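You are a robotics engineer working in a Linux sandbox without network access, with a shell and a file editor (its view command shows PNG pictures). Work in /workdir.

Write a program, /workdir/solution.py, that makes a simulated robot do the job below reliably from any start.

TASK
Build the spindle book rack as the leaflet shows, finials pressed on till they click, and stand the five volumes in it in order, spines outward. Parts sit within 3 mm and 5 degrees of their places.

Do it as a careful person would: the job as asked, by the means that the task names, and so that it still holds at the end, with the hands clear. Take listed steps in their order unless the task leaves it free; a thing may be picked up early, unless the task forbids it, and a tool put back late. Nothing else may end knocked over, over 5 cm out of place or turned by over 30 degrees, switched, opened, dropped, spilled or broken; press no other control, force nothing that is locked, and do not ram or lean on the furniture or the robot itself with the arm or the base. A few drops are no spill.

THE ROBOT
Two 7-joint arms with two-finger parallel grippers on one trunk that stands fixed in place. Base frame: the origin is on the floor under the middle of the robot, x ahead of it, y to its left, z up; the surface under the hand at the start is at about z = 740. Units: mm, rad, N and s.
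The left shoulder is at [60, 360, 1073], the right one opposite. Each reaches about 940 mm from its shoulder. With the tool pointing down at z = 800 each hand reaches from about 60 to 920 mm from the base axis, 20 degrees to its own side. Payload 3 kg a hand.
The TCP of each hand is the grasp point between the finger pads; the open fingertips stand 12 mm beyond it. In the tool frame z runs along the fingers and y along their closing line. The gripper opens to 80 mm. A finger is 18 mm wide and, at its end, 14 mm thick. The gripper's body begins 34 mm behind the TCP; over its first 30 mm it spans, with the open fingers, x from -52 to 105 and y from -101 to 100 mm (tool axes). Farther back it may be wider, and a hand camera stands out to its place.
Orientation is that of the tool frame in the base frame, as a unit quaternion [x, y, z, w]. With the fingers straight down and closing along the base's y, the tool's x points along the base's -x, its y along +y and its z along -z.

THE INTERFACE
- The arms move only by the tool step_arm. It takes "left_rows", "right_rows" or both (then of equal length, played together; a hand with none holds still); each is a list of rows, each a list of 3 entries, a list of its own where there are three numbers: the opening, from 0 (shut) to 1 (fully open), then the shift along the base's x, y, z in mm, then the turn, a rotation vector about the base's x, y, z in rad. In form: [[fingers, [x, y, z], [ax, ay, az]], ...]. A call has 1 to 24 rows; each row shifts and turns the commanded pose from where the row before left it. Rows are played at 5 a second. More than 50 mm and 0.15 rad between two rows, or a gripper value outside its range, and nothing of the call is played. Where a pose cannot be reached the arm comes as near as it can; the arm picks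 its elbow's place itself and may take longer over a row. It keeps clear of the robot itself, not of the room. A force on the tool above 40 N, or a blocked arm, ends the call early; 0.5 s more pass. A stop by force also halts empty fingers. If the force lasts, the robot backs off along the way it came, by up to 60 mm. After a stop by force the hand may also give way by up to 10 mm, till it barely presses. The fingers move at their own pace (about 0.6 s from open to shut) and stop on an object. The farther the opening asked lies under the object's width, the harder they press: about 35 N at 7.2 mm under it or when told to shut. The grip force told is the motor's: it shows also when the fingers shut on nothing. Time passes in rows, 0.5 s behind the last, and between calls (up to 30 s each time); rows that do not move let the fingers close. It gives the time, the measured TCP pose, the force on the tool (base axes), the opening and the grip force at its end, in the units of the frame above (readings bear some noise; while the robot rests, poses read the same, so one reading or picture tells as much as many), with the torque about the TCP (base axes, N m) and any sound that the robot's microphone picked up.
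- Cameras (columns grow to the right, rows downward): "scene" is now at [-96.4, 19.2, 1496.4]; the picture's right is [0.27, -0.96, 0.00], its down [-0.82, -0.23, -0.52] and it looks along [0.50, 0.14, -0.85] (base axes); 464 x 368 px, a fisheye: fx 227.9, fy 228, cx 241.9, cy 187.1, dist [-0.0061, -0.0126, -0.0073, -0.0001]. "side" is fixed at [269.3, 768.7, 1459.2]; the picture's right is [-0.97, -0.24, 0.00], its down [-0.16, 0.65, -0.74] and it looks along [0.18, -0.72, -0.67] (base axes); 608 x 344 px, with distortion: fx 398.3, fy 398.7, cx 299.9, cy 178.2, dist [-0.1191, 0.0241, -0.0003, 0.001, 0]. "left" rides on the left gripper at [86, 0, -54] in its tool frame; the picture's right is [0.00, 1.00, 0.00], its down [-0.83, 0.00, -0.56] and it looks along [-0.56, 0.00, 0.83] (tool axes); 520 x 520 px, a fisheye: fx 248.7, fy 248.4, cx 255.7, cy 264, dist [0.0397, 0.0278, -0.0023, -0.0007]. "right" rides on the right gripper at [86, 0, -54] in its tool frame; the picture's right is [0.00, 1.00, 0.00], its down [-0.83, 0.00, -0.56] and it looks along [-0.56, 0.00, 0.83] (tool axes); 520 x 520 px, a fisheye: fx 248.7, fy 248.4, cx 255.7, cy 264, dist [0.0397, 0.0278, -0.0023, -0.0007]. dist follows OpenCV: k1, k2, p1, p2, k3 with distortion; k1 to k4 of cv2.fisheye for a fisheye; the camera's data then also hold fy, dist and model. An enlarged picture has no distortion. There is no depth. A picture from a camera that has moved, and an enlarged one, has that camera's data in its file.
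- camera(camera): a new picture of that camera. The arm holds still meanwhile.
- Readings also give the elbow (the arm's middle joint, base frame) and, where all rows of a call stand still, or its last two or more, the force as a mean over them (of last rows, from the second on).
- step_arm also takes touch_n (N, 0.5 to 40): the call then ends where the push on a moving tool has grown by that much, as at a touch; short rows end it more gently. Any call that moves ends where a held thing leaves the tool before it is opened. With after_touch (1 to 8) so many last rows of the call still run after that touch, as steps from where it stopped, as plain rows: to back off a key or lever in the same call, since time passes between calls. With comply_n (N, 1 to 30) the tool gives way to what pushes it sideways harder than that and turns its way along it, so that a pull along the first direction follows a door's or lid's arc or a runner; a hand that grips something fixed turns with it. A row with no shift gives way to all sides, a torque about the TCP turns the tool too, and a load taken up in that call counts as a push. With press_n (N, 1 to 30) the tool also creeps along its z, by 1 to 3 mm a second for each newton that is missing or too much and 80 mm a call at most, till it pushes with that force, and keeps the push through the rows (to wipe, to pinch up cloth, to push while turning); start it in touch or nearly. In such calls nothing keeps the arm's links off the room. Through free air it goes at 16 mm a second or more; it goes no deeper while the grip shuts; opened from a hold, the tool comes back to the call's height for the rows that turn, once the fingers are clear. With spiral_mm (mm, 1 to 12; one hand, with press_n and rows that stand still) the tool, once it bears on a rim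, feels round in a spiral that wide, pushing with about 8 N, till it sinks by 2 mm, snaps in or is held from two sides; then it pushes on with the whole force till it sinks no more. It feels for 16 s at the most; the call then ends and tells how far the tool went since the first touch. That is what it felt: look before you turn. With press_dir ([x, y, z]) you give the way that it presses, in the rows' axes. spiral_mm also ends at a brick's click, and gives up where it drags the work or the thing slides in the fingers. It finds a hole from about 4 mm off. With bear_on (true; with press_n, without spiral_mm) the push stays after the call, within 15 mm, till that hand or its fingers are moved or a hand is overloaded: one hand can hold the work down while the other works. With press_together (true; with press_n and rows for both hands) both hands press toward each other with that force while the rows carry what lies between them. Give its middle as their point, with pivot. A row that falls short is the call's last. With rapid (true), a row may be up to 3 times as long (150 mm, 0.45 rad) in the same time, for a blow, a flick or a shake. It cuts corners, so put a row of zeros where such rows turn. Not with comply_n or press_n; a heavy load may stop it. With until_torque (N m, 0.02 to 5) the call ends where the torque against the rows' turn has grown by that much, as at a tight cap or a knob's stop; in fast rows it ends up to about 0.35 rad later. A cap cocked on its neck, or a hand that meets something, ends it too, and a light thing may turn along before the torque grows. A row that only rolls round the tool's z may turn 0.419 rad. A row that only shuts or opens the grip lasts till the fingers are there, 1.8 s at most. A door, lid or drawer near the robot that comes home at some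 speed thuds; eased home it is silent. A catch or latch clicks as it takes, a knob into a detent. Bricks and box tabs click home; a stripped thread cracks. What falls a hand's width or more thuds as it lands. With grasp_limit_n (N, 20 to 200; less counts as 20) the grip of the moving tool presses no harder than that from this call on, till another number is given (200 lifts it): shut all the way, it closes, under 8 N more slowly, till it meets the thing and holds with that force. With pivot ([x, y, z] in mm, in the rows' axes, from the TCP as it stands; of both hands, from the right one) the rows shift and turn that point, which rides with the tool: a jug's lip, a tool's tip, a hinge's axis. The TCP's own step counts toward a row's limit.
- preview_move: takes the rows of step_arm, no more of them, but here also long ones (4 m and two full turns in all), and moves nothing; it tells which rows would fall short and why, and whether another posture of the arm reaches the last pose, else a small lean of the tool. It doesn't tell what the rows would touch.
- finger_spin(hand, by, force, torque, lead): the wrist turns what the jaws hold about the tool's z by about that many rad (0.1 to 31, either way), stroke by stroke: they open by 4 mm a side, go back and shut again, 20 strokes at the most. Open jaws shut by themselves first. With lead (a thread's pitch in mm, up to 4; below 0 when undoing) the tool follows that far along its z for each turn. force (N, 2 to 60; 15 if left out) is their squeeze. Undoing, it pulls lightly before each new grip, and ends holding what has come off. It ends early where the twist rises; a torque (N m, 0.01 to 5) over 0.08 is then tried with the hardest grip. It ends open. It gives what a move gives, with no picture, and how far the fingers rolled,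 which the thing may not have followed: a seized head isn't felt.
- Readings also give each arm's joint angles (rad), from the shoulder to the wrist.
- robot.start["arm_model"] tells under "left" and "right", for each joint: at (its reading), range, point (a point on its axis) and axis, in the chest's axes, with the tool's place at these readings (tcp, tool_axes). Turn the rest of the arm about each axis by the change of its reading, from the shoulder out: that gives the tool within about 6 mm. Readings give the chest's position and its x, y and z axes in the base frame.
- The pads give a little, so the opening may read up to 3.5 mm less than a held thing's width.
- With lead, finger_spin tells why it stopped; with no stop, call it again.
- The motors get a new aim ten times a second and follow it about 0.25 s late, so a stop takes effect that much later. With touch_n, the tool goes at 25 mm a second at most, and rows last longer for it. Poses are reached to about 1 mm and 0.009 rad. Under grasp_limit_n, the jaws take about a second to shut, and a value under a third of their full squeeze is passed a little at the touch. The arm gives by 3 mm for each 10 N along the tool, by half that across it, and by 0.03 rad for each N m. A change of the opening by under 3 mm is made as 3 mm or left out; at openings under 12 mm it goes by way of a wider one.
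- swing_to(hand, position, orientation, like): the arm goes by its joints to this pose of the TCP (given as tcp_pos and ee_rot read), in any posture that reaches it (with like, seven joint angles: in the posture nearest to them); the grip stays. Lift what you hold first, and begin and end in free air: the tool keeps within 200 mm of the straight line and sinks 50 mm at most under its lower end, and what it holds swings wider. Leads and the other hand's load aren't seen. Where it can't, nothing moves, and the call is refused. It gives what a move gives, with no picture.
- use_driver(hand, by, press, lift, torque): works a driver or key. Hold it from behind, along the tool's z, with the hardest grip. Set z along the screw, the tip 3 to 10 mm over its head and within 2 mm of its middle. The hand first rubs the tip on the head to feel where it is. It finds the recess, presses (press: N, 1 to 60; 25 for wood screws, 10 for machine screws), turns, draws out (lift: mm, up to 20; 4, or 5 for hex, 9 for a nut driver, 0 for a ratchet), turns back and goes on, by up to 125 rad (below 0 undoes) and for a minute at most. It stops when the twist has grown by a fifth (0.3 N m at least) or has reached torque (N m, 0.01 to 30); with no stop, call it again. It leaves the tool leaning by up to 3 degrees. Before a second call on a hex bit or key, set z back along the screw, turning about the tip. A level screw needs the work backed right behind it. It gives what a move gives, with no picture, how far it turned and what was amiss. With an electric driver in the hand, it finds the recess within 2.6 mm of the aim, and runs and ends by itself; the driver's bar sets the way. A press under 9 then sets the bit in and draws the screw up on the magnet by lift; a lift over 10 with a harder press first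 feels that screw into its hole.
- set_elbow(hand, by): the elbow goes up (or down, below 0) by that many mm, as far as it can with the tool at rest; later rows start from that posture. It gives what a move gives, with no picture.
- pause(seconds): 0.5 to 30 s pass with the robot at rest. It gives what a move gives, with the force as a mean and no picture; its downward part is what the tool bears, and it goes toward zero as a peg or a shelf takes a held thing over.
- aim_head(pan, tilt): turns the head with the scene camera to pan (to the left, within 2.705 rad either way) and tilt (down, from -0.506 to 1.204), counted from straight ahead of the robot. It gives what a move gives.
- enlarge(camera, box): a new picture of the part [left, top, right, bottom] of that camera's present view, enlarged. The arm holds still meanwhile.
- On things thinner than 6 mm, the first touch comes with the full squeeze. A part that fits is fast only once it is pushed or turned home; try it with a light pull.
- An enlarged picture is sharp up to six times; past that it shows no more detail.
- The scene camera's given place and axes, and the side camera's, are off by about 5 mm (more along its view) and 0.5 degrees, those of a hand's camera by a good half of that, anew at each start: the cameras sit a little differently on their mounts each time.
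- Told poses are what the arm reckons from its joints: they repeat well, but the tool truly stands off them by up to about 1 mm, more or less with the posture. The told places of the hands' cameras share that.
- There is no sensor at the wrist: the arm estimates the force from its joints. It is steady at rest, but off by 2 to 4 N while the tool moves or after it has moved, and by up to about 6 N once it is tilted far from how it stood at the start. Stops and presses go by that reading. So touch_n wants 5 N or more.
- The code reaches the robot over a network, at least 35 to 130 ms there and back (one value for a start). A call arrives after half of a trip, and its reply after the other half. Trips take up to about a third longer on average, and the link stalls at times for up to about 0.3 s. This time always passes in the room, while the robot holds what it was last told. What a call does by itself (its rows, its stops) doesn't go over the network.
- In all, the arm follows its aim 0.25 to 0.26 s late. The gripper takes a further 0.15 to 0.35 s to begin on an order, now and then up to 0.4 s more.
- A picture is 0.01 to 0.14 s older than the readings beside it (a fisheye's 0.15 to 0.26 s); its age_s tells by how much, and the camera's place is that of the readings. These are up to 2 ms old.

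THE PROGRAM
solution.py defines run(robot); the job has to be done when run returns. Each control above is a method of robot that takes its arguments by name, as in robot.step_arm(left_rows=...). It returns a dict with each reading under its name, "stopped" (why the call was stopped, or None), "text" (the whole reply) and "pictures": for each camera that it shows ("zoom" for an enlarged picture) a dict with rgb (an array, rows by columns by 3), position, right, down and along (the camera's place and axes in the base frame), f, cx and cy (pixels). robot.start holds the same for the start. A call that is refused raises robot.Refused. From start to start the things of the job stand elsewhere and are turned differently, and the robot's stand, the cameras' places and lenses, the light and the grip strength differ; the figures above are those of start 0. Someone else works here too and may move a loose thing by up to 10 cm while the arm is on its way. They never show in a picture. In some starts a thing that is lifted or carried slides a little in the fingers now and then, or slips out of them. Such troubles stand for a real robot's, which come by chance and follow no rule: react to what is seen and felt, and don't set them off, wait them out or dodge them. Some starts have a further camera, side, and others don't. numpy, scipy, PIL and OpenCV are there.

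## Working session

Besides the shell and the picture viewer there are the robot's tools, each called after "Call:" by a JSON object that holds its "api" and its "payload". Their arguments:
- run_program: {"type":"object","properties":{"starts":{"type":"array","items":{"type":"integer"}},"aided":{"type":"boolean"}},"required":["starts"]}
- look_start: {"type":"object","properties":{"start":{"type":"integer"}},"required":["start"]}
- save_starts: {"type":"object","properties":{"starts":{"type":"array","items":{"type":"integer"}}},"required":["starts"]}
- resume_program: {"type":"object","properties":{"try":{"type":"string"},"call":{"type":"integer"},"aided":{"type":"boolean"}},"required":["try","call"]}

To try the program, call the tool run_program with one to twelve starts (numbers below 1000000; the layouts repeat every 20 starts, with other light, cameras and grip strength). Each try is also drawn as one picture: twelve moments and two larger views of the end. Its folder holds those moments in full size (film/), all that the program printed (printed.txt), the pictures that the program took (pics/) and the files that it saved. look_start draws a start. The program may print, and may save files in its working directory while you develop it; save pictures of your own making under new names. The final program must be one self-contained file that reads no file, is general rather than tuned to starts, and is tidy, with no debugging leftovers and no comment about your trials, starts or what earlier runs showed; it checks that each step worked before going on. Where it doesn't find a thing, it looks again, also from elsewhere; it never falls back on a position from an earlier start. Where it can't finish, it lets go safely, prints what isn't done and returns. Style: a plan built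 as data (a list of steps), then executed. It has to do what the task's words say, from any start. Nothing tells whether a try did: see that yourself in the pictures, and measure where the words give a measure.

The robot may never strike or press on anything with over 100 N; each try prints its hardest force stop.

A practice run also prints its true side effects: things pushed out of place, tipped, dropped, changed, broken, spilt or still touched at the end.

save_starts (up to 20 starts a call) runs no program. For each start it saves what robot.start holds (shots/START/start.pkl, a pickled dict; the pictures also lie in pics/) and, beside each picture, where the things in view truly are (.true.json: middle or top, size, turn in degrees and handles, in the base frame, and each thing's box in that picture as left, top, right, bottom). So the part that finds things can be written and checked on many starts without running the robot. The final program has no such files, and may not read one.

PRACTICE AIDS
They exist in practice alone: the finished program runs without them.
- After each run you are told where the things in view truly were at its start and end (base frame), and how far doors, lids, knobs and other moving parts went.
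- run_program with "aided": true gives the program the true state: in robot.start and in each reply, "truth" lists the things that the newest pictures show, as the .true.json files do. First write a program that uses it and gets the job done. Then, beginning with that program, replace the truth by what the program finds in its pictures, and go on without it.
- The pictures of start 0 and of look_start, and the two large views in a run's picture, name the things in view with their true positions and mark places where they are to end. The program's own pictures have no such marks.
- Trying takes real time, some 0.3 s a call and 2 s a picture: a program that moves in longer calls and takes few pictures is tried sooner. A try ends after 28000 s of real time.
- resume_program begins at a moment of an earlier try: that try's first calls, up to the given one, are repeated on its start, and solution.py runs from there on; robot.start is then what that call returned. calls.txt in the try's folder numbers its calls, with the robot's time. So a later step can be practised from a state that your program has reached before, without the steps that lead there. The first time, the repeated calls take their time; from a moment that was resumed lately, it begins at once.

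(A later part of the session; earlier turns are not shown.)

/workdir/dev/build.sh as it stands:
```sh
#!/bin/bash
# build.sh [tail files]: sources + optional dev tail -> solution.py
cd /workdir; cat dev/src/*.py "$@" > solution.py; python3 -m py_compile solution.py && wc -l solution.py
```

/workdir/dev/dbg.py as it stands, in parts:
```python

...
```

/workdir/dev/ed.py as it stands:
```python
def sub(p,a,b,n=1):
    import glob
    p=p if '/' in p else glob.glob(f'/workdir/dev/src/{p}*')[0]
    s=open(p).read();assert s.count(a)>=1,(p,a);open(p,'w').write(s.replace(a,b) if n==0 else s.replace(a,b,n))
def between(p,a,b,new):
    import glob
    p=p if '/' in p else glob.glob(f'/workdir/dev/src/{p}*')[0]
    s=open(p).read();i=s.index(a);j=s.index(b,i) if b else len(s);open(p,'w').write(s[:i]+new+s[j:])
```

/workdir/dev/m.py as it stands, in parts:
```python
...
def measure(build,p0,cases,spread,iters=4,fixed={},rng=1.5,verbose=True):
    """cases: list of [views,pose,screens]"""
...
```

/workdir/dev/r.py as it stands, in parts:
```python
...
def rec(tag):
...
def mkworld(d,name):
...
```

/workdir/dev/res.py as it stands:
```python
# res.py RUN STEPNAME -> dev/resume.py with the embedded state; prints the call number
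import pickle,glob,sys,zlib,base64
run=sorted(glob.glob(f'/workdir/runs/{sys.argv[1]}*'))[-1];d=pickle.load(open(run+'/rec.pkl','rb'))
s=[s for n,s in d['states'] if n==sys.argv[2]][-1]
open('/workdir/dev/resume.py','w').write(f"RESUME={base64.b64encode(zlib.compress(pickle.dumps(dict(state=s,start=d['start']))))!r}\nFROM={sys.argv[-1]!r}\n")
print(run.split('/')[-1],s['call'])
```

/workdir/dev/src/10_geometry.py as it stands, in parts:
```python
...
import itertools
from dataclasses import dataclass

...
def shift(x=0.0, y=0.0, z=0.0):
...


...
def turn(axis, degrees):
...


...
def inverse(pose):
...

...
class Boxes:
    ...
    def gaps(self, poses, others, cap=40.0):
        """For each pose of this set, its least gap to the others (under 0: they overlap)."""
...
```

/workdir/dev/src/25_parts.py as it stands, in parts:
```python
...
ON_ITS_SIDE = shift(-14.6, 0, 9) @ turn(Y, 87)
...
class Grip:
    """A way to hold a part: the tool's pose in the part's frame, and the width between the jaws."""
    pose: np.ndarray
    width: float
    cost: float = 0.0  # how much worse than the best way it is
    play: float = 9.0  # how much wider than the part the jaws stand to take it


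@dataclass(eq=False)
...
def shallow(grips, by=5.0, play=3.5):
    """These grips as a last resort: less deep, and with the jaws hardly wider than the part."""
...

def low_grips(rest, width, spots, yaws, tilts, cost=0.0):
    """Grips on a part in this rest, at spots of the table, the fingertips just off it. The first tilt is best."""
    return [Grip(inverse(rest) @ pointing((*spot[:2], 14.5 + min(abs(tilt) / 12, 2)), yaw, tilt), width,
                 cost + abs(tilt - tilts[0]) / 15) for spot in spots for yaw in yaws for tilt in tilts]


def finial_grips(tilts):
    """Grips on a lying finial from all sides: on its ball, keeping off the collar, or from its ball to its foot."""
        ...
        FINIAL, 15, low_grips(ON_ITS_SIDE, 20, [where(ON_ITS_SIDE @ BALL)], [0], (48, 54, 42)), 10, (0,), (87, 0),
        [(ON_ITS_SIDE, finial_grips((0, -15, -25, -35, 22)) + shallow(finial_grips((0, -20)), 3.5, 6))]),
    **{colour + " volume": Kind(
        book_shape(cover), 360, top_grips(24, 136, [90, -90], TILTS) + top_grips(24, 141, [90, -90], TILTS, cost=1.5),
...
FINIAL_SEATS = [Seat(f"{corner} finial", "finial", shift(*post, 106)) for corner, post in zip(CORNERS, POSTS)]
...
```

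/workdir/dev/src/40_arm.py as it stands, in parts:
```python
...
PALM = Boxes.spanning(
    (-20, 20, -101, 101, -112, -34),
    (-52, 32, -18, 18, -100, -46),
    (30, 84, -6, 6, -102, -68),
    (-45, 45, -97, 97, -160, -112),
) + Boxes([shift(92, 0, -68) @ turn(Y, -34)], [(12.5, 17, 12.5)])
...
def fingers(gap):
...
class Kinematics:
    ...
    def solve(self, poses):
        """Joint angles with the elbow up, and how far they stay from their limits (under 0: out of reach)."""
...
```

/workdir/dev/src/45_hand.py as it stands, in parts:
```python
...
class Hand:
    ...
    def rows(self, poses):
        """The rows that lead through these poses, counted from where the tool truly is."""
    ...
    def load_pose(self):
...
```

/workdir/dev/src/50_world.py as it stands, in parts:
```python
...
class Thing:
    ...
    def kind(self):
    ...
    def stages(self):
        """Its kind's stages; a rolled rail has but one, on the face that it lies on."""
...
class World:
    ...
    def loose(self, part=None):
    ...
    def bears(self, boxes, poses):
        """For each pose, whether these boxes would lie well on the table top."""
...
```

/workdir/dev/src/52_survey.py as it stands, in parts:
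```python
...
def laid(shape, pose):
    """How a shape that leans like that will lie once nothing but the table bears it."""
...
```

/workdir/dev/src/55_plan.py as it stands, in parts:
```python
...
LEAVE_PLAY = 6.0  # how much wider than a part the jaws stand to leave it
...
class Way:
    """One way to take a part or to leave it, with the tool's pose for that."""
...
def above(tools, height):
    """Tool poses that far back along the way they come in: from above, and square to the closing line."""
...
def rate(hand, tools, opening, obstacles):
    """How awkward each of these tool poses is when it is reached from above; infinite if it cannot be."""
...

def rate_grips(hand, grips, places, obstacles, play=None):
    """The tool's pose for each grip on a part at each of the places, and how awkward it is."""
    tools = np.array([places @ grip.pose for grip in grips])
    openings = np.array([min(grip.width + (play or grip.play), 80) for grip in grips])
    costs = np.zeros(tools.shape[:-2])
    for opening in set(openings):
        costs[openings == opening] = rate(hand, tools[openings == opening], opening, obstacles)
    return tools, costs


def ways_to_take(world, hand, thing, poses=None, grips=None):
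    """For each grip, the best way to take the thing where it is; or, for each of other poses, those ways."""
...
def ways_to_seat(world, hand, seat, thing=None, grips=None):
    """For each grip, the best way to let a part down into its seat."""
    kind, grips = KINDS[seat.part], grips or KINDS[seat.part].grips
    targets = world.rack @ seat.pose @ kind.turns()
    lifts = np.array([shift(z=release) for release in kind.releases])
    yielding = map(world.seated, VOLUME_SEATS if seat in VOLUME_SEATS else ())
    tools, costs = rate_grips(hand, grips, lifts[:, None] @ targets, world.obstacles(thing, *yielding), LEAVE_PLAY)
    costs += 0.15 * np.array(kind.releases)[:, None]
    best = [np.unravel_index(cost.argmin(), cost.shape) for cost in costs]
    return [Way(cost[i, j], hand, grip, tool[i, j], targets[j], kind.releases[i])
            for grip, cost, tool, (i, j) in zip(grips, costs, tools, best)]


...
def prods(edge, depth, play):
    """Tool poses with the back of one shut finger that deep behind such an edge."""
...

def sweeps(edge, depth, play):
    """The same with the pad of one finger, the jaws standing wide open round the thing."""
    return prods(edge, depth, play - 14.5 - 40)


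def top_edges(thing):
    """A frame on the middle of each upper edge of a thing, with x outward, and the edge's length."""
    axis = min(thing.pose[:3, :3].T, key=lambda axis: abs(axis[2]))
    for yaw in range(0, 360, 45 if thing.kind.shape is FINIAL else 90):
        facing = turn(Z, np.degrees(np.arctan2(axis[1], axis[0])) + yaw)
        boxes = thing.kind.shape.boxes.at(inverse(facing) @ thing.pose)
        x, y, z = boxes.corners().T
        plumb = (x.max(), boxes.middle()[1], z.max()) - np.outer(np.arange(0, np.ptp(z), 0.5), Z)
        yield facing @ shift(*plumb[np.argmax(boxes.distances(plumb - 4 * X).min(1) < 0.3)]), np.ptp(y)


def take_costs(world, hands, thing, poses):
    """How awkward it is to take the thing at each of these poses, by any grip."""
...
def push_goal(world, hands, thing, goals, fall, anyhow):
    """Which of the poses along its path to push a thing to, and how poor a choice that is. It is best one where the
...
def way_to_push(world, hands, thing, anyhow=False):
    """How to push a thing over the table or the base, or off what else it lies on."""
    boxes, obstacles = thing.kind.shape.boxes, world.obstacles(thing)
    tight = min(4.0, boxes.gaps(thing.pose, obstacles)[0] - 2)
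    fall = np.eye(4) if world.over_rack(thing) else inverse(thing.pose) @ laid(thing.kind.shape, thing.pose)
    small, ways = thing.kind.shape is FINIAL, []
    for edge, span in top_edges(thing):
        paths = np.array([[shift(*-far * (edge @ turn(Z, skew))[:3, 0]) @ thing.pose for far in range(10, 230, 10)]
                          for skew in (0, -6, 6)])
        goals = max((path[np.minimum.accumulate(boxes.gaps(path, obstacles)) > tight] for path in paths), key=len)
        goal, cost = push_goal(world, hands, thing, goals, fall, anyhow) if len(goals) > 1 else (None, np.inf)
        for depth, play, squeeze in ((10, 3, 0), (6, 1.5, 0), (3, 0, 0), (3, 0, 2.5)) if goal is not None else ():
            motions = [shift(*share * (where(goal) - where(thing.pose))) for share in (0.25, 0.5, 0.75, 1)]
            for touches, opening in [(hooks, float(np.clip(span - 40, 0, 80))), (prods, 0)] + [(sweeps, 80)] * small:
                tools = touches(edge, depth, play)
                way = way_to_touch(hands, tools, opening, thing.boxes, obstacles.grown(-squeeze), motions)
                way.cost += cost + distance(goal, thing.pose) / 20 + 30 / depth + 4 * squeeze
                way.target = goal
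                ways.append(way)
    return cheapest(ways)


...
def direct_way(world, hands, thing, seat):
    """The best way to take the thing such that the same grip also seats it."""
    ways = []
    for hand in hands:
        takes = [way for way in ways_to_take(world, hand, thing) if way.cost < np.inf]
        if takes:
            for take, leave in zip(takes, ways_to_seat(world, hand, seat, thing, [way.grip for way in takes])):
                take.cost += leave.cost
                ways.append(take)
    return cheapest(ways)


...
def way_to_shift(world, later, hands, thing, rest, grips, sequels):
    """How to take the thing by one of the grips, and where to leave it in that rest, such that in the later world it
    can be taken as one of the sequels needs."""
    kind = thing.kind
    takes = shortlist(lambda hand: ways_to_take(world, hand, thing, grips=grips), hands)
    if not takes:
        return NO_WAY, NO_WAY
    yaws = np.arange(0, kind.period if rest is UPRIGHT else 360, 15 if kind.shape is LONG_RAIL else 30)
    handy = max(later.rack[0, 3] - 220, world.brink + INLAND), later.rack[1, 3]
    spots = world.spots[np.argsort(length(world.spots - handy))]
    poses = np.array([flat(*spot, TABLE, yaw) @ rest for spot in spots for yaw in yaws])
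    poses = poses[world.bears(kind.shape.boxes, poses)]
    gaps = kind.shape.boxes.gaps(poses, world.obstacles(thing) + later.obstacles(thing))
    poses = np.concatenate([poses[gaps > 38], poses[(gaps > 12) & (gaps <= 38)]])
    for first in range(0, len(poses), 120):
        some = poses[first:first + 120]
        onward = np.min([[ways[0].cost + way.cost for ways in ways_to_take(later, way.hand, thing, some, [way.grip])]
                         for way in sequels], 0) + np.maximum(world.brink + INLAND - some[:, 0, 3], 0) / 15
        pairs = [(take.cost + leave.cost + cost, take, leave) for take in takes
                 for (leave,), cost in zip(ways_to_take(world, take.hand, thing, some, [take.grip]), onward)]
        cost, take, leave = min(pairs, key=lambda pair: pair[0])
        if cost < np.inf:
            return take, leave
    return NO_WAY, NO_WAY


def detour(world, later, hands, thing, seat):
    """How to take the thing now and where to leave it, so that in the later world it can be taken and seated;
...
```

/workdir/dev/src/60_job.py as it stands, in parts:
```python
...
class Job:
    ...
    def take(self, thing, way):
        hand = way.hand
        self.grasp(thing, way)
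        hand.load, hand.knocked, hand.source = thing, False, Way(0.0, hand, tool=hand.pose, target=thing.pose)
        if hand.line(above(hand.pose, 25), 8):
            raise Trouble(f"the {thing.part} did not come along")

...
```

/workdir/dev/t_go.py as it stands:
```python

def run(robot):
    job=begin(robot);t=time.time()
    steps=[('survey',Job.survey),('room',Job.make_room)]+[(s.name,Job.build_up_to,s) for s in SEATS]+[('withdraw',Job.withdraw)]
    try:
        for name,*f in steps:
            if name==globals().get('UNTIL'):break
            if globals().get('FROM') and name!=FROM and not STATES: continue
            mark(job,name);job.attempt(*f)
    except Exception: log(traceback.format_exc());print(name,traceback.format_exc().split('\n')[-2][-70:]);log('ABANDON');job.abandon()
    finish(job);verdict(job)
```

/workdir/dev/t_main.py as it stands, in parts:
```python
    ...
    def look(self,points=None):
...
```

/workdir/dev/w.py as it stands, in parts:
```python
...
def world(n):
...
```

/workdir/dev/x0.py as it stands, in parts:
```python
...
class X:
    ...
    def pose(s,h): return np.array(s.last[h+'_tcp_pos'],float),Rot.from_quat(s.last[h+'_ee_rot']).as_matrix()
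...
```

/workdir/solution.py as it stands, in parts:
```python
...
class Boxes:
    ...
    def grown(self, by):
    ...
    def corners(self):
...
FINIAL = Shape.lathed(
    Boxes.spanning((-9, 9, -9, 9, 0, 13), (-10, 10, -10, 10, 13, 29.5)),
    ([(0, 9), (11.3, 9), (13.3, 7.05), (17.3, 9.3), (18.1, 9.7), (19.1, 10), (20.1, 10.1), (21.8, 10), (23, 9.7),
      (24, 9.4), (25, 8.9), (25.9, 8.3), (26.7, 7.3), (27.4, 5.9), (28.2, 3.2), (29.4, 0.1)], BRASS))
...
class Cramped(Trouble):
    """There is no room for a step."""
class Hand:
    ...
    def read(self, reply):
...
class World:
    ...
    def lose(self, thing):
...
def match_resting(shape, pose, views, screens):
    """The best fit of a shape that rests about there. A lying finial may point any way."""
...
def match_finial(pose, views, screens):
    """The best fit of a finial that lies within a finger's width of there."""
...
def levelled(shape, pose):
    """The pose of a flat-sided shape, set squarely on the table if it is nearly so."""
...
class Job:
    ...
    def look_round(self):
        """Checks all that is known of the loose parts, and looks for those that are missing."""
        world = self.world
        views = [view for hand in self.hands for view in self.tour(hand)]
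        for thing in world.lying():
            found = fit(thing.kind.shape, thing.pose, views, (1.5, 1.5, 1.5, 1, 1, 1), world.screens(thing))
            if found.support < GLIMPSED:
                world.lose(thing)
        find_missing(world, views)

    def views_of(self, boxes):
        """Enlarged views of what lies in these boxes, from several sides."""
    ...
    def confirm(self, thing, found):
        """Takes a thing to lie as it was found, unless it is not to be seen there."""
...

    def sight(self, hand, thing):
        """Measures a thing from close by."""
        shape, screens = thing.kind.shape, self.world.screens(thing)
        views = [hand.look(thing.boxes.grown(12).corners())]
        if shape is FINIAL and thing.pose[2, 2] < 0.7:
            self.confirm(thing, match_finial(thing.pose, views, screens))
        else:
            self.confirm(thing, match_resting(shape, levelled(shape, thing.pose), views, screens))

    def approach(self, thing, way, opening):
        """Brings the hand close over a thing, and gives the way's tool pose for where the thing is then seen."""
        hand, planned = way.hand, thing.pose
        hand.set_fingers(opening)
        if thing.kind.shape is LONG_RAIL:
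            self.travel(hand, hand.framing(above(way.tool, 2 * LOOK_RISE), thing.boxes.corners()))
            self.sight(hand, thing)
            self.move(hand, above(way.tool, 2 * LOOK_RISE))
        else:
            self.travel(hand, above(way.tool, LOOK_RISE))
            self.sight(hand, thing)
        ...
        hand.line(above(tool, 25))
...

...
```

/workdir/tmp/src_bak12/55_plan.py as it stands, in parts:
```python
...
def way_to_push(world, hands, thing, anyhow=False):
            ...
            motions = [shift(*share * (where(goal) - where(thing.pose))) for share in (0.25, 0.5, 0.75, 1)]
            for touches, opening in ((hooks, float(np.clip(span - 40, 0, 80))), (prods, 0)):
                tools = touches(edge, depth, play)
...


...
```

```bash
cd /workdir && cat > tmp/f456.py <<'EOF'
from t1 import *
import time
d=rec('088_start456');W,H=mkworld(d,'front right finial')
t=thing=W.loose('finial')[0];h=H[0];world=W;hands=H
boxes, obstacles = thing.kind.shape.boxes, world.obstacles(thing)
tight=4;fall=inverse(thing.pose) @ laid(thing.kind.shape, thing.pose)
for edge,span in top_edges(t):
    paths = np.array([[shift(*-far * (edge @ turn(Z, skew))[:3, 0]) @ thing.pose for far in range(10, 230, 10)] for skew in (0, -6, 6)])
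    goals = max((path[np.minimum.accumulate(boxes.gaps(path, obstacles)) > tight] for path in paths), key=len)
    goal, cost = push_goal(world, hands, thing, goals, fall, False) if len(goals) > 1 else (None, np.inf)
    print(ps(edge),len(goals),None if goal is None else ps(goal), take_costs(W,H,t,goals).round() if len(goals) else '', world.bears(boxes,goals).astype(int) if len(goals) else '')
    for touches,op in ((hooks,0),(prods,0),(sweeps,80)):
        T=np.array(touches(edge,10,3))
        gp=np.array([np.min([(PALM+fingers(op)).gaps(above(T,l),o,30.) for l in (0,15,30,45,65,90)],0) for o in (W.backdrop,W.holders.boxes)]).min(0)
        k=gp.argmax();print('    ',touches.__name__,gp.max().round(1),T[k][:3,2].round(2),rate(h,T,op,obstacles).min().round(1))
EOF
dev/py tmp/f456.py
```

```text
(873.1,-306.9,760.0|129.9) 5 None [inf inf inf inf inf] [1 1 1 1 1]
     hooks -42.6 [-0.  0. -1.] inf
     prods 9.3 [ 0.49  0.41 -0.77] 5.7
     sweeps -17.8 [ 0.49  0.41 -0.77] inf
(862.5,-312.7,760.5|174.9) 3 None [inf inf inf] [1 1 1]
     hooks -32.0 [-0.  0. -1.] inf
     prods -12.0 [ 0.06  0.64 -0.77] inf
     sweeps -66.2 [ 0.06  0.64 -0.77] inf
(867.8,-324.3,758.0|-140.1) 4 None [inf inf inf inf] [1 1 1 1]
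     hooks -22.7 [-0. -0. -1.] inf
     prods -25.4 [ 0. -0. -1.] inf
     sweeps -62.0 [ 0.11 -0.13 -0.98] inf
(878.3,-331.6,760.5|-95.1) 5 None [inf inf inf inf inf] [1 1 1 1 1]
     hooks -47.3 [-0. -0. -1.] inf
     prods 1.7 [ 0. -0. -1.] inf
     sweeps -27.7 [ 0.64 -0.06 -0.77] inf
(885.9,-322.2,760.0|-50.1) 6 None [inf  9.  8.  7. inf inf] [1 1 1 1 1 1]
     hooks -45.4 [ 0.17 -0.2  -0.97] inf
     prods -18.1 [ 0.49  0.41 -0.77] inf
     sweeps -0.6 [ 0.26  0.22 -0.94] inf
(897.3,-315.8,760.5|-5.1) 3 (838.3,-321.3,749.0|39.9) [inf  7.  4.] [1 1 1]
     hooks -30.0 [ 0.09 -0.01 -1.  ] inf
     prods -81.6 [ 0.06  0.64 -0.77] inf
     sweeps -27.4 [ 0.06  0.64 -0.77] inf
(891.2,-304.8,760.5|39.9) 5 (845.2,-343.2,749.0|39.9) [inf  7.  5.  4.  6.] [1 1 1 1 1]
     hooks -22.0 [ 0.59  0.49 -0.64] inf
     prods -68.9 [ 0.11 -0.13 -0.98] inf
     sweeps -33.9 [-0.  0. -1.] inf
(881.4,-296.8,760.5|84.9) 22 (863.7,-373.8,749.0|39.9) [inf inf  8.  8.  7.  7.  5.  5.  5.  5.  4.  4.  4.  4.  5.  5.  5.  5.  5.  5.  5.  6.] [1 1 1 1 1 1 1 1 1 1 1 1 1 1 1 1 1 1 1 1 1 1]
     hooks -49.7 [ 0.07  0.76 -0.64] inf
     prods -29.1 [ 0.64 -0.06 -0.77] inf
     sweeps -12.5 [ 0. -0. -1.] inf
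```

```bash
cd /workdir && cp tmp/src_bak12/55_plan.py dev/src/55_plan.py && dev/py - <<'EOF'
from ed import *
sub('25','''    play: float = 9.0  # how much wider than the part the jaws stand to take it
''','''    play: float = 9.0  # how much wider than the part the jaws stand to take it
    aside: float = 0.0  # and how far to one side of it
''')
sub('25','''def low_grips(rest''','''def off_centre(grips, by=24.0):
    """These grips as a last resort: from one side, for the wide open jaws to sweep the part in as they shut."""
    return [Grip(grip.pose, grip.width, grip.cost + 12, grip.play + 2 * by, aside)
            for grip in grips if grip.cost < 4 for aside in (-by, by)]


def low_grips(rest''')
sub('25','''        [(ON_ITS_SIDE, finial_grips((0, -15, -25, -35, 22)) + shallow(finial_grips((0, -20)), 3.5, 6))]),''',
'''        [(ON_ITS_SIDE, finial_grips((0, -15, -25, -35, 22)) + shallow(finial_grips((0, -20)), 3.5, 6)
          + off_centre(finial_grips((0, -22))))]),''')
sub('55','''    tools = np.array([places @ grip.pose for grip in grips])
    openings = np.array([min(grip.width + (play or grip.play), 80) for grip in grips])''',
'''    tools = np.array([places @ grip.pose @ shift(y=0 if leaving else grip.aside) for grip in grips])
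    openings = np.array([min(grip.width + (LEAVE_PLAY if leaving else grip.play), 80) for grip in grips])''')
sub('55','def rate_grips(hand, grips, places, obstacles, play=None):','def rate_grips(hand, grips, places, obstacles, leaving=False):')
sub('55','world.obstacles(thing, *yielding), LEAVE_PLAY)','world.obstacles(thing, *yielding), leaving=True)')
sub('55','''                 for (leave,), cost in zip(ways_to_take(world, take.hand, thing, some, [take.grip]), onward)]''',
'''                 for (leave,), cost in zip(ways_to_take(world, take.hand, thing, some, [take.grip]), onward)]''')
sub('60','hand.load, hand.knocked, hand.source = thing, False, Way(0.0, hand, tool=hand.pose, target=thing.pose)','hand.load, hand.knocked, hand.source = thing, False, Way(0.0, hand, tool=hand.pose, target=hand.load_pose())')
EOF
grep -n "leave\b" dev/src/60_job.py; awk 'length>120{print FILENAME":"FNR}' dev/src/*.py; grep -n "def stages" -A 14 dev/src/50_world.py
```

```text
274:    def relocate(self, thing, take, leave):
276:        self.set_down(leave)
385:            take, leave = way_to_lay(self.world, self.hands, thing)
387:                self.relocate(thing, take, leave)
402:        take, leave = detour(world, later, self.hands, thing, seat)
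404:            self.relocate(thing, take, leave)
24:    def stages(self):
25-        """Its kind's stages; a rolled rail has but one, on the face that it lies on."""
26-        if not self.rolled:
27-            return self.kind.stages
28-        rest = turn(X, 90 * round(np.arctan2(*self.pose[2, 1:3]) / (np.pi / 2))) @ shift(z=-7)
29-        _, width, height = np.ptp(self.kind.shape.boxes.at(rest).corners(), axis=0)
30-        rest = shift(z=height / 2) @ rest
31-        return [(rest, low_grips(rest, width, [(x, 0) for x in (0, -25, 25, -45, 45)], (0, 180), (0, -20, 20)))]
32-
33-
34-class World:
35-    def __init__(self):
36-        self.rack = None
37-        self.leaflet = None
38-        self.things = []
```

```bash
cd /workdir && grep -n "dataclass" dev/src/10_geometry.py; dev/py - <<'EOF'
from ed import *
sub('10','from dataclasses import dataclass','from dataclasses import dataclass, replace')
sub('55','''        pairs = [(take.cost + leave.cost + cost, take, leave) for take in takes
                 for (leave,), cost in zip(ways_to_take(world, take.hand, thing, some, [take.grip]), onward)]''',
'''        pairs = [(take.cost + leave.cost + cost, take, leave) for take in takes for (leave,), cost
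                 in zip(ways_to_take(world, take.hand, thing, some, [replace(take.grip, aside=0)]), onward)]''')
EOF
grep -n "dataclass" dev/src/10_geometry.py; grep -n "replace" dev/src/*.py | cut -c1-100; dev/build.sh && cat > tmp/f456.py <<'EOF'
from t1 import *
import time
d=rec('088_start456');W,H=mkworld(d,'front right finial')
t=W.loose('finial')[0];print(len(t.kind.stages[0][1]))
for c in (2,.5,-1):
    for h in H:h.clearance=c
    t0=time.time();a,b=detour(W,W,H,t,FINIAL_SEATS[3]);print(c,a.cost,b.cost,time.time()-t0)
    if a.cost<np.inf:print(a.hand.name,a.tool.round(2),a.grip.width,a.grip.aside,ps(b.target))
EOF
dev/py tmp/f456.py
```

```text
4:from dataclasses import dataclass
4:from dataclasses import dataclass, replace
dev/src/10_geometry.py:4:from dataclasses import dataclass, replace
dev/src/55_plan.py:267:                 in zip(ways_to_take(world, take.hand, thing, some, [replace(
2539 solution.py
439
2 inf inf 0.18820405006408691
0.5 inf inf 0.18600010871887207
-1 inf inf 0.19034743309020996
```

```bash
cd /workdir && cat > tmp/f456.py <<'EOF'
from t1 import *
d=rec('088_start456');W,H=mkworld(d,'front right finial')
t=W.loose('finial')[0];h=H[0]
ob=W.obstacles(t);rows=[]
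for g in off_centre([Grip(g.pose,g.width,0) for g in finial_grips((0,-15,-20,-25))]):
    T=t.pose@g.pose@shift(y=g.aside)
    a,sp=h.kinematics.solve(np.array([T,shift(z=140)@T]))
    gp=[min(b.gaps(above(np.array([T]),l),o,30.)[0] for l in (0,15,30,45,65,90)) for b in (PALM,fingers(g.width+g.play)) for o in (W.backdrop,W.holders.boxes)]
    if sp.min()>.1:rows.append((min(gp),T[:3,2].round(2),T[:3,0].round(2),g.width,g.aside,np.round(gp,0),sp.round(2)))
for r in sorted(rows,key=lambda r:-r[0])[:12]:print(*r[1:])
EOF
dev/py tmp/f456.py
```

```text
[ 0.32  0.27 -0.91] [-0.7  -0.58 -0.42] 20 24.0 [-3.  5. -0.  5.] [0.53 0.67]
[ 0.36  0.23 -0.91] [-0.77 -0.49 -0.42] 20 24.0 [ 0.  5. -5. 11.] [0.54 0.68]
[ 0.29  0.18 -0.94] [-0.79 -0.5  -0.34] 20 24.0 [-3. 14. -5. 12.] [0.47 0.6 ]
[ 0.26  0.22 -0.94] [-0.72 -0.6  -0.34] 20 24.0 [-6. 14.  0.  6.] [0.46 0.59]
[ 0.22  0.14 -0.97] [-0.82 -0.52 -0.26] 20 24.0 [-7. 22. -7. 13.] [0.37 0.5 ]
[ 0.26 -0.02 -0.97] [-0.96  0.09 -0.26] 30 -24.0 [-8. 22. 24. 30.] [0.39 0.52]
[ 0.34 -0.03 -0.94] [-0.94  0.08 -0.34] 30 -24.0 [-8. 14. 24. 30.] [0.5  0.64]
[ 0.42 -0.04 -0.91] [-0.9   0.08 -0.42] 30 -24.0 [-8.  6. 23. 30.] [0.57 0.73]
[ 0.4   0.13 -0.91] [-0.86 -0.27 -0.42] 20 -24.0 [-8.  5. 11. 30.] [0.43 0.59]
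[ 0.38  0.18 -0.91] [-0.82 -0.38 -0.42] 20 -24.0 [-8.  5.  3. 30.] [0.38 0.55]
[ 0.33  0.1  -0.94] [-0.9  -0.28 -0.34] 20 -24.0 [-9. 14. 12. 30.] [0.32 0.49]
[ 0.2   0.17 -0.97] [-0.74 -0.62 -0.26] 20 24.0 [-9. 22.  1.  6.] [0.37 0.5 ]
```

```bash
cd /workdir && cp tmp/src_bak12/55_plan.py tmp/src_bak12/10_geometry.py dev/src/ && dev/py - <<'EOF'
from ed import *
sub('25','''    aside: float = 0.0  # and how far to one side of it
''','')
between('25','def off_centre(grips','def low_grips(rest','')
sub('25',''', 3.5, 6)
          + off_centre(finial_grips((0, -22))))]),''',''', 3.5, 6))]),''')
sub('55','''def top_edges(thing):''','''def sweeps(edge, depth, play):
    """The same with the pad of one finger, the jaws standing wide open round a small thing."""
    return prods(edge, depth, play - 14.5 - 40)


def top_edges(thing):''')
sub('55','''    ways = []
    for edge, span in top_edges(thing):
        paths''','''    small, ways = thing.kind.shape is FINIAL, []
    for edge, span in top_edges(thing):
        paths''')
sub('55','''            for touches, opening in ((hooks, float(np.clip(span - 40, 0, 80))), (prods, 0)):''','''            for touches, opening in [(hooks, float(np.clip(span - 40, 0, 80))), (prods, 0)] + [(sweeps, 80)] * small:''')
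EOF
diff -r tmp/src_bak12 dev/src | grep '^[<>]' | cut -c1-140; awk 'length>120{print FILENAME":"FNR}' dev/src/*.py; python3 dev/res.py 088_start456 'front right finial'; dev/build.sh dev/dbg.py dev/t_main.py dev/resume.py dev/t_go.py; python3 -c "import ast;ast.parse(open('solution.py').read())"
```

```text
> RAIL_ENDS = {rail: Shape(rail.boxes, rail.edges[np.abs(rail.edges[:, 1, 0]) < 0.99], cores=rail.cores)
>              for rail in (LONG_RAIL, SHORT_RAIL)}
> def sweeps(edge, depth, play):
>     """The same with the pad of one finger, the jaws standing wide open round a small thing."""
>     return prods(edge, depth, play - 14.5 - 40)
> 
> 
<     ways = []
>     small, ways = thing.kind.shape is FINIAL, []
<             for touches, opening in ((hooks, float(np.clip(span - 40, 0, 80))), (prods, 0)):
>             for touches, opening in [(hooks, float(np.clip(span - 40, 0, 80))), (prods, 0)] + [(sweeps, 80)] * small:
>     def moved_along(self, hand, thing):
>         """Whether a rail has been moved along itself since it was seen. The jaws cannot feel that; its ends show it."""
>         ends, pose, screens = RAIL_ENDS.get(thing.kind.shape), hand.load_pose(), self.world.screens(thing)
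>         if ends is None or pose[2, 2] < 0.99:
>             return False
>         view = hand.look()
>         edges = moved(ends.outline(apply(inverse(pose), view.eye)), pose)
>         return (view.shows(edges[edges[:, 5].any(1), 0], screens).sum() >= 12
>                 and fit(ends, pose, [view], (1.5, 1, 1, 0, 0, 0), screens).support < GLIMPSED)
> 
<         hand.width = way.grip.width
<         if not -3.5 < hand.gap - hand.width < 2:
>         miss = inverse(hand.pose) @ thing.pose @ way.grip.pose
>         miss = frame(where(miss) * (1, 0, 1), spin(rotvec(miss[:3, :3]) * Y))  # the jaws square the rest
>         hand.width, hand.held = way.grip.width, miss @ inverse(way.grip.pose)
>         if not -3.5 < hand.gap - hand.width < 2 or self.moved_along(hand, thing):
<         miss = inverse(hand.pose) @ thing.pose @ way.grip.pose
<         miss = frame(where(miss) * (1, 0, 1), spin(rotvec(miss[:3, :3]) * Y))  # the jaws square the rest
<         hand.load, hand.held, hand.knocked = thing, miss @ inverse(way.grip.pose), False
<         hand.source = Way(0.0, hand, tool=hand.pose, target=thing.pose)
>         hand.load, hand.knocked, hand.source = thing, False, Way(0.0, hand, tool=hand.pose, target=hand.load_pose())
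088_start456 788
2735 solution.py
```

Call:
{"api": "resume_program", "payload": {"try": "088_start456", "call": 788, "aided": true}}

```text
start 456: the program ran to its end; ended at 1691 s after 252 calls; force stops 0; side effects: none; picture: runs/089_start456/film.png
truly, at the start (base frame, mm): rack base middle [716.0, -31.0, 757.0], turned -89.0 degrees; spindle middle [798.0, -228.0, 796.0], turned -1.0 degrees; spindle middle [798.0, -278.0, 796.0], turned -1.0 degrees; spindle middle [797.0, -328.0, 796.0], turned -1.0 degrees; spindle middle [796.0, -378.0, 796.0], turned -1.0 degrees; long rail middle [586.0, -26.0, 747.0], turned -101.0 degrees; short rail middle [531.0, 197.0, 747.0], turned 167.0 degrees; short rail middle [533.0, -225.0, 747.0], turned -114.0 degrees; divider middle [691.0, -200.0, 784.0], turned -93.0 degrees; divider middle [689.0, -248.0, 784.0], turned -93.0 degrees; divider middle [686.0, -296.0, 784.0], turned -93.0 degrees; divider middle [684.0, -344.0, 784.0], turned -93.0 degrees; red volume middle [763.0, 281.0, 817.0], turned -90.0 degrees; blue volume middle [627.0, 182.0, 817.0], turned -90.0 degrees; yellow volume middle [763.0, 215.0, 817.0], turned -90.0 degrees; green volume middle [763.0, 149.0, 817.0], turned -90.0 degrees
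truly, at the end (base frame, mm): rack base middle [696.0, -32.0, 757.0], turned -89.0 degrees; spindle middle [750.0, 71.0, 808.0], turned 32.0 degrees; spindle middle [755.0, -132.0, 808.0], turned 15.0 degrees; spindle middle [638.0, 69.0, 808.0], turned 46.0 degrees; spindle middle [643.0, -135.0, 808.0], turned 16.0 degrees; long rail middle [752.0, -31.0, 839.0], turned -89.0 degrees; short rail middle [699.0, -134.0, 839.0], turned -89.0 degrees; short rail middle [695.0, 70.0, 839.0], turned -89.0 degrees; divider middle [687.0, 27.0, 796.0], turned -89.0 degrees; divider middle [688.0, -12.0, 796.0], turned -89.0 degrees; divider middle [689.0, -52.0, 796.0], turned -89.0 degrees; divider middle [690.0, -91.0, 796.0], turned -89.0 degrees; red volume middle [687.0, 45.0, 845.0], turned -89.0 degrees; blue volume middle [688.0, 7.0, 845.0], turned -88.0 degrees; yellow volume middle [688.0, -33.0, 845.0], turned -89.0 degrees; green volume middle [690.0, -71.0, 845.0], turned -89.0 degrees
off: 0 clicks 1 180 MB
```

```bash
cd /workdir; grep -v "lift_elbow\|swing_back" runs/089_start456/log.txt | cut -c1-180 | head -50
```

```text
#788 install front right finial
 #788 detour finial(868.2,-324.0,749.0|39.9) front right finial
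  -> (NOWAY,NOWAY)  
 #788 tip finial(868.2,-324.0,749.0|39.9)
  -> False  
 #788 make_room
  #788 roomy_pose
   -> (697.4,-31.5,739.0|-88.8)  (12s)
  #788 detour finial(868.2,-324.0,749.0|39.9) front right finial
   -> (NOWAY,NOWAY)  
  #788 detour finial(868.2,-324.0,749.0|39.9) front right finial
   -> (NOWAY,NOWAY)  
 #788 stir finial(868.2,-324.0,749.0|39.9)
 !! the finial cannot be got at
#788 recover 0
 #793 watch_rack right
  re_rack @795 s0.60 d[1.2, -1.4, -0.1] r[0.0, 0.0, 0.4] T[-0.0, 0.7, 0.8] y-1 t0
  -> True  
#795 install front right finial
 #795 push finial(868.2,-324.0,749.0|39.9) Way[right c35.3 [856.0, -295.0, 772.0] yaw40 lean[-0.0, -30.0] rel0.0]
  resting @801 s0.66 d[1.3, -1.8, 24.4] r[-173.9, -0.0, 9.1]
  resting @801 s0.68 d[-0.2, -0.8, -3.5] r[-3.0, -0.0, 0.2]
  resting @801 s0.34 d[0.0, 1.0, 0.9] r[-3.6, 0.0, 0.2]
  _finial @801 s0.68 d[-0.2, -0.8, -3.5] r[-3.0, -0.0, 0.2]
  !! the finial lies otherwise than it did
 !! the finial lies otherwise than it did
#801 recover 1
 #805 watch_rack right
  re_rack @807 s0.63 d[0.1, -0.4, -0.0] r[0.0, 0.0, -0.2] T[0.4, 0.8, 0.8] y-0 t0
  -> True  
#807 install front right finial
 #807 detour finial(888.1,-309.7,749.0|-146.4) front right finial
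  -> (Way[right c7.3 [871.0, -321.0, 756.0] yaw26 lean[0.0, -25.0] rel0.0],Way[right c4.3 [554.0, 17.0, 756.0] yaw23 lean[-0.0, -25.0] rel0.0])  
 #807 relocate finial(888.1,-309.7,749.0|-146.4) Way[right c7.3 [871.0, -321.0, 756.0] yaw26 lean[0.0, -25.0] rel0.0] Way[right c4.3 [554.0, 17.0, 756.0] yaw23 lean[-0.0, -25.0] re
  #807 grasp finial(888.1,-309.7,749.0|-146.4) Way[right c7.3 [871.0, -321.0, 756.0] yaw26 lean[0.0, -25.0] rel0.0]
   resting @813 s0.67 d[-0.0, 0.1, -0.1] r[-0.1, 0.0, 0.0]
   resting @813 s0.65 d[-0.3, -0.9, -5.3] r[-3.1, 0.0, 0.2]
   resting @813 s0.53 d[-0.2, 0.5, -4.8] r[5.3, 0.0, -0.3]
   _finial @813 s0.67 d[-0.0, 0.1, -0.1] r[-0.1, 0.0, 0.0]
   -> None gap17.8 
  #817 set_down Way[right c4.3 [554.0, 17.0, 756.0] yaw23 lean[-0.0, -25.0] rel0.0]
   load @823 s0.36 d[0.0, 0.0, 0.0] r[-0.0, 0.0, -0.0]
   resting @828 s0.71 d[-0.1, -0.4, -1.0] r[4.8, 0.0, -0.3]
   resting @828 s0.68 d[-0.2, -1.0, -4.7] r[-3.8, 0.0, 0.2]
   resting @828 s0.43 d[0.2, -0.1, 3.4] r[-1.4, 0.0, 0.1]
   _finial @828 s0.71 d[-0.1, -0.4, -1.0] r[4.8, 0.0, -0.3]
 #828 grasp finial(573.3,28.1,749.0|-154.8) Way[left c5.4 [555.0, 20.0, 756.0] yaw-155 lean[-0.0, 48.0] rel0.0]
  resting @839 s0.77 d[-0.1, 0.2, -1.0] r[-0.1, 0.0, 0.0]
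  resting @839 s0.77 d[-0.0, -0.8, -0.8] r[-3.8, 0.0, 0.2]
  resting @839 s0.39 d[1.3, -2.8, 24.8] r[-146.9, 0.0, 7.7]
```

```bash
cd /workdir && cp tmp/src_bak12/55_plan.py dev/src/ && grep -n "def match_finial" -A 12 dev/src/*.py | cut -d- -f3- && dev/py - <<'EOF'
from ed import *
between('60','    def sight(self, hand, thing):','    def approach(self','''    def measure(self, thing, views):
        shape, screens = thing.kind.shape, self.world.screens(thing)
        if shape is FINIAL and thing.pose[2, 2] < 0.7:
            self.confirm(thing, match_finial(thing.pose, views, screens))
        else:
            self.confirm(thing, match_resting(shape, levelled(shape, thing.pose), views, screens))

    def sight(self, hand, thing):
        """Measures a thing from close by."""
        self.measure(thing, [hand.look(thing.boxes.grown(12).corners())])

''')
sub('60','''                world.lose(thing)
        raise Cramped(f"the {seat.part} cannot be got at")''','''                world.lose(thing)
            elif thing.kind.shape is FINIAL:  # from afar its two ends look much alike
                self.measure(thing, self.views_of(thing.boxes.grown(12)))
        raise Cramped(f"the {seat.part} cannot be got at")''')
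EOF
echo "UNTIL='volume 1'" > tmp/until2.py; dev/build.sh dev/dbg.py dev/t_main.py dev/resume.py tmp/until2.py dev/t_go.py; python3 -c "import ast;ast.parse(open('solution.py').read())"
```

```text
dev/src/52_survey.py:111:def match_finial(pose, views, screens):
    """The best fit of a finial that lies within a finger's width of there."""
    region = around(shift(*FINIAL.boxes.at(pose).middle()), 14)
    found = scan(FINIAL.at(ON_ITS_SIDE), views, *region, count=2, foot=pose[2, 3] - ON_ITS_SIDE[2, 3], cell=1.5)
    starts = [pose] + [match.pose @ ON_ITS_SIDE for match in found]
    return best(match_resting(FINIAL, start, views, screens) for start in starts)


def match_fallen(shape, pose, views, screens, doubt=1.0):
    """The best fit of a shape that lies about like that, be it level or not."""
    middle = shift(*shape.boxes.middle())
    spread = np.multiply(doubt, (4, 4, 4, 6, 6, 0 if shape.turned else 6))
    found = fit(shape.at(inverse(middle)), pose @ middle, views, spread, screens)
2735 solution.py
```

Call:
{"api": "resume_program", "payload": {"try": "088_start456", "call": 788, "aided": true}}

```text
start 456: the program ran to its end; ended at 1447 s after 87 calls; force stops 0; side effects: none; picture: runs/090_start456/film.png
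truly, at the start (base frame, mm): rack base middle [716.0, -31.0, 757.0], turned -89.0 degrees; spindle middle [798.0, -228.0, 796.0], turned -1.0 degrees; spindle middle [798.0, -278.0, 796.0], turned -1.0 degrees; spindle middle [797.0, -328.0, 796.0], turned -1.0 degrees; spindle middle [796.0, -378.0, 796.0], turned -1.0 degrees; long rail middle [586.0, -26.0, 747.0], turned -101.0 degrees; short rail middle [531.0, 197.0, 747.0], turned 167.0 degrees; short rail middle [533.0, -225.0, 747.0], turned -114.0 degrees; divider middle [691.0, -200.0, 784.0], turned -93.0 degrees; divider middle [689.0, -248.0, 784.0], turned -93.0 degrees; divider middle [686.0, -296.0, 784.0], turned -93.0 degrees; divider middle [684.0, -344.0, 784.0], turned -93.0 degrees; red volume middle [763.0, 281.0, 817.0], turned -90.0 degrees; blue volume middle [627.0, 182.0, 817.0], turned -90.0 degrees; yellow volume middle [763.0, 215.0, 817.0], turned -90.0 degrees; green volume middle [763.0, 149.0, 817.0], turned -90.0 degrees
truly, at the end (base frame, mm): rack base middle [696.0, -32.0, 757.0], turned -89.0 degrees; spindle middle [755.0, -132.0, 808.0], turned 15.0 degrees; spindle middle [638.0, 69.0, 808.0], turned 46.0 degrees; spindle middle [643.0, -135.0, 808.0], turned 15.0 degrees; long rail middle [752.0, -31.0, 839.0], turned -89.0 degrees; short rail middle [699.0, -134.0, 839.0], turned -89.0 degrees; short rail middle [695.0, 70.0, 839.0], turned -89.0 degrees; divider middle [687.0, 28.0, 796.0], turned -89.0 degrees; divider middle [688.0, -12.0, 796.0], turned -89.0 degrees; divider middle [689.0, -52.0, 796.0], turned -89.0 degrees; divider middle [690.0, -91.0, 796.0], turned -89.0 degrees; red volume middle [763.0, 281.0, 817.0], turned -90.0 degrees; blue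 volume middle [627.0, 182.0, 817.0], turned -90.0 degrees; yellow volume middle [763.0, 215.0, 817.0], turned -90.0 degrees; green volume middle [763.0, 149.0, 817.0], turned -90.0 degrees; purple volume middle [627.0, 248.0, 817.0], turned -90.0 degrees
off: volume 1:[-233.4, 80.5, -28.0]t0 volume 2:[-176.0, -57.3, -28.0]t0 volume 3:[-245.8, 79.3, -28.0]t0 volume 4:[-219.0, 78.1, -28.0]t0 4 clicks 1 179 MB
```

```bash
cd /workdir; grep -v "lift_elbow\|swing_back" runs/090_start456/log.txt | cut -c1-150 | sed -n 12,34p; dev/build.sh dev/dbg.py dev/t_main.py dev/t_go.py
```

```text
   -> (NOWAY,NOWAY)  
 #788 stir finial(868.2,-324.0,749.0|39.9)
 !! the finial cannot be got at
#805 recover 0
 #809 watch_rack right
  re_rack @811 s0.61 d[1.1, -1.8, -0.1] r[0.0, 0.0, 0.3] T[0.4, 0.6, 0.9] y-0 t0
  -> True  
#811 install front right finial
 #811 detour finial(889.6,-308.3,749.0|-146.4) front right finial
  -> (Way[right c7.3 [872.0, -320.0, 756.0] yaw26 lean[0.0, -25.0] rel0.0],Way[right c4.3 [554.0, 17.0, 756.0] yaw23 lean[-0.0, -25.0] rel0.0])  
 #811 relocate finial(889.6,-308.3,749.0|-146.4) Way[right c7.3 [872.0, -320.0, 756.0] yaw26 lean[0.0, -25.0] rel0.0] Way[right c4.3 [554.0, 17.0, 756
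  #811 grasp finial(889.6,-308.3,749.0|-146.4) Way[right c7.3 [872.0, -320.0, 756.0] yaw26 lean[0.0, -25.0] rel0.0]
   resting @817 s0.65 d[0.1, 0.2, 1.9] r[-0.3, 0.0, 0.0]
   resting @817 s0.64 d[-0.2, -0.8, -3.2] r[-3.4, 0.0, 0.2]
   resting @817 s0.35 d[0.0, 0.3, 0.8] r[-2.6, 0.0, 0.1]
   _finial @817 s0.65 d[0.1, 0.2, 1.9] r[-0.3, 0.0, 0.0]
   #819 step_arm {'touch_n': 8} STOP stopped in row 5 (right hand): the force on the tool changed by as much as was asked; the commanded pose now lies
   -> None gap17.8 
  #821 set_down Way[right c4.3 [554.0, 17.0, 756.0] yaw23 lean[-0.0, -25.0] rel0.0]
   load @827 s0.48 d[0.0, 0.0, -0.0] r[-0.0, 0.0, -0.0]
   #828 step_arm {'touch_n': 6} STOP stopped in row 8 (right hand): the force on the tool changed by as much as was asked; the commanded pose now lies
   resting @832 s0.68 d[-0.1, 0.0, -1.6] r[3.5, -0.0, -0.2]
   resting @832 s0.70 d[-0.0, -1.0, -0.7] r[-5.1, 0.0, 0.3]
2732 solution.py
```

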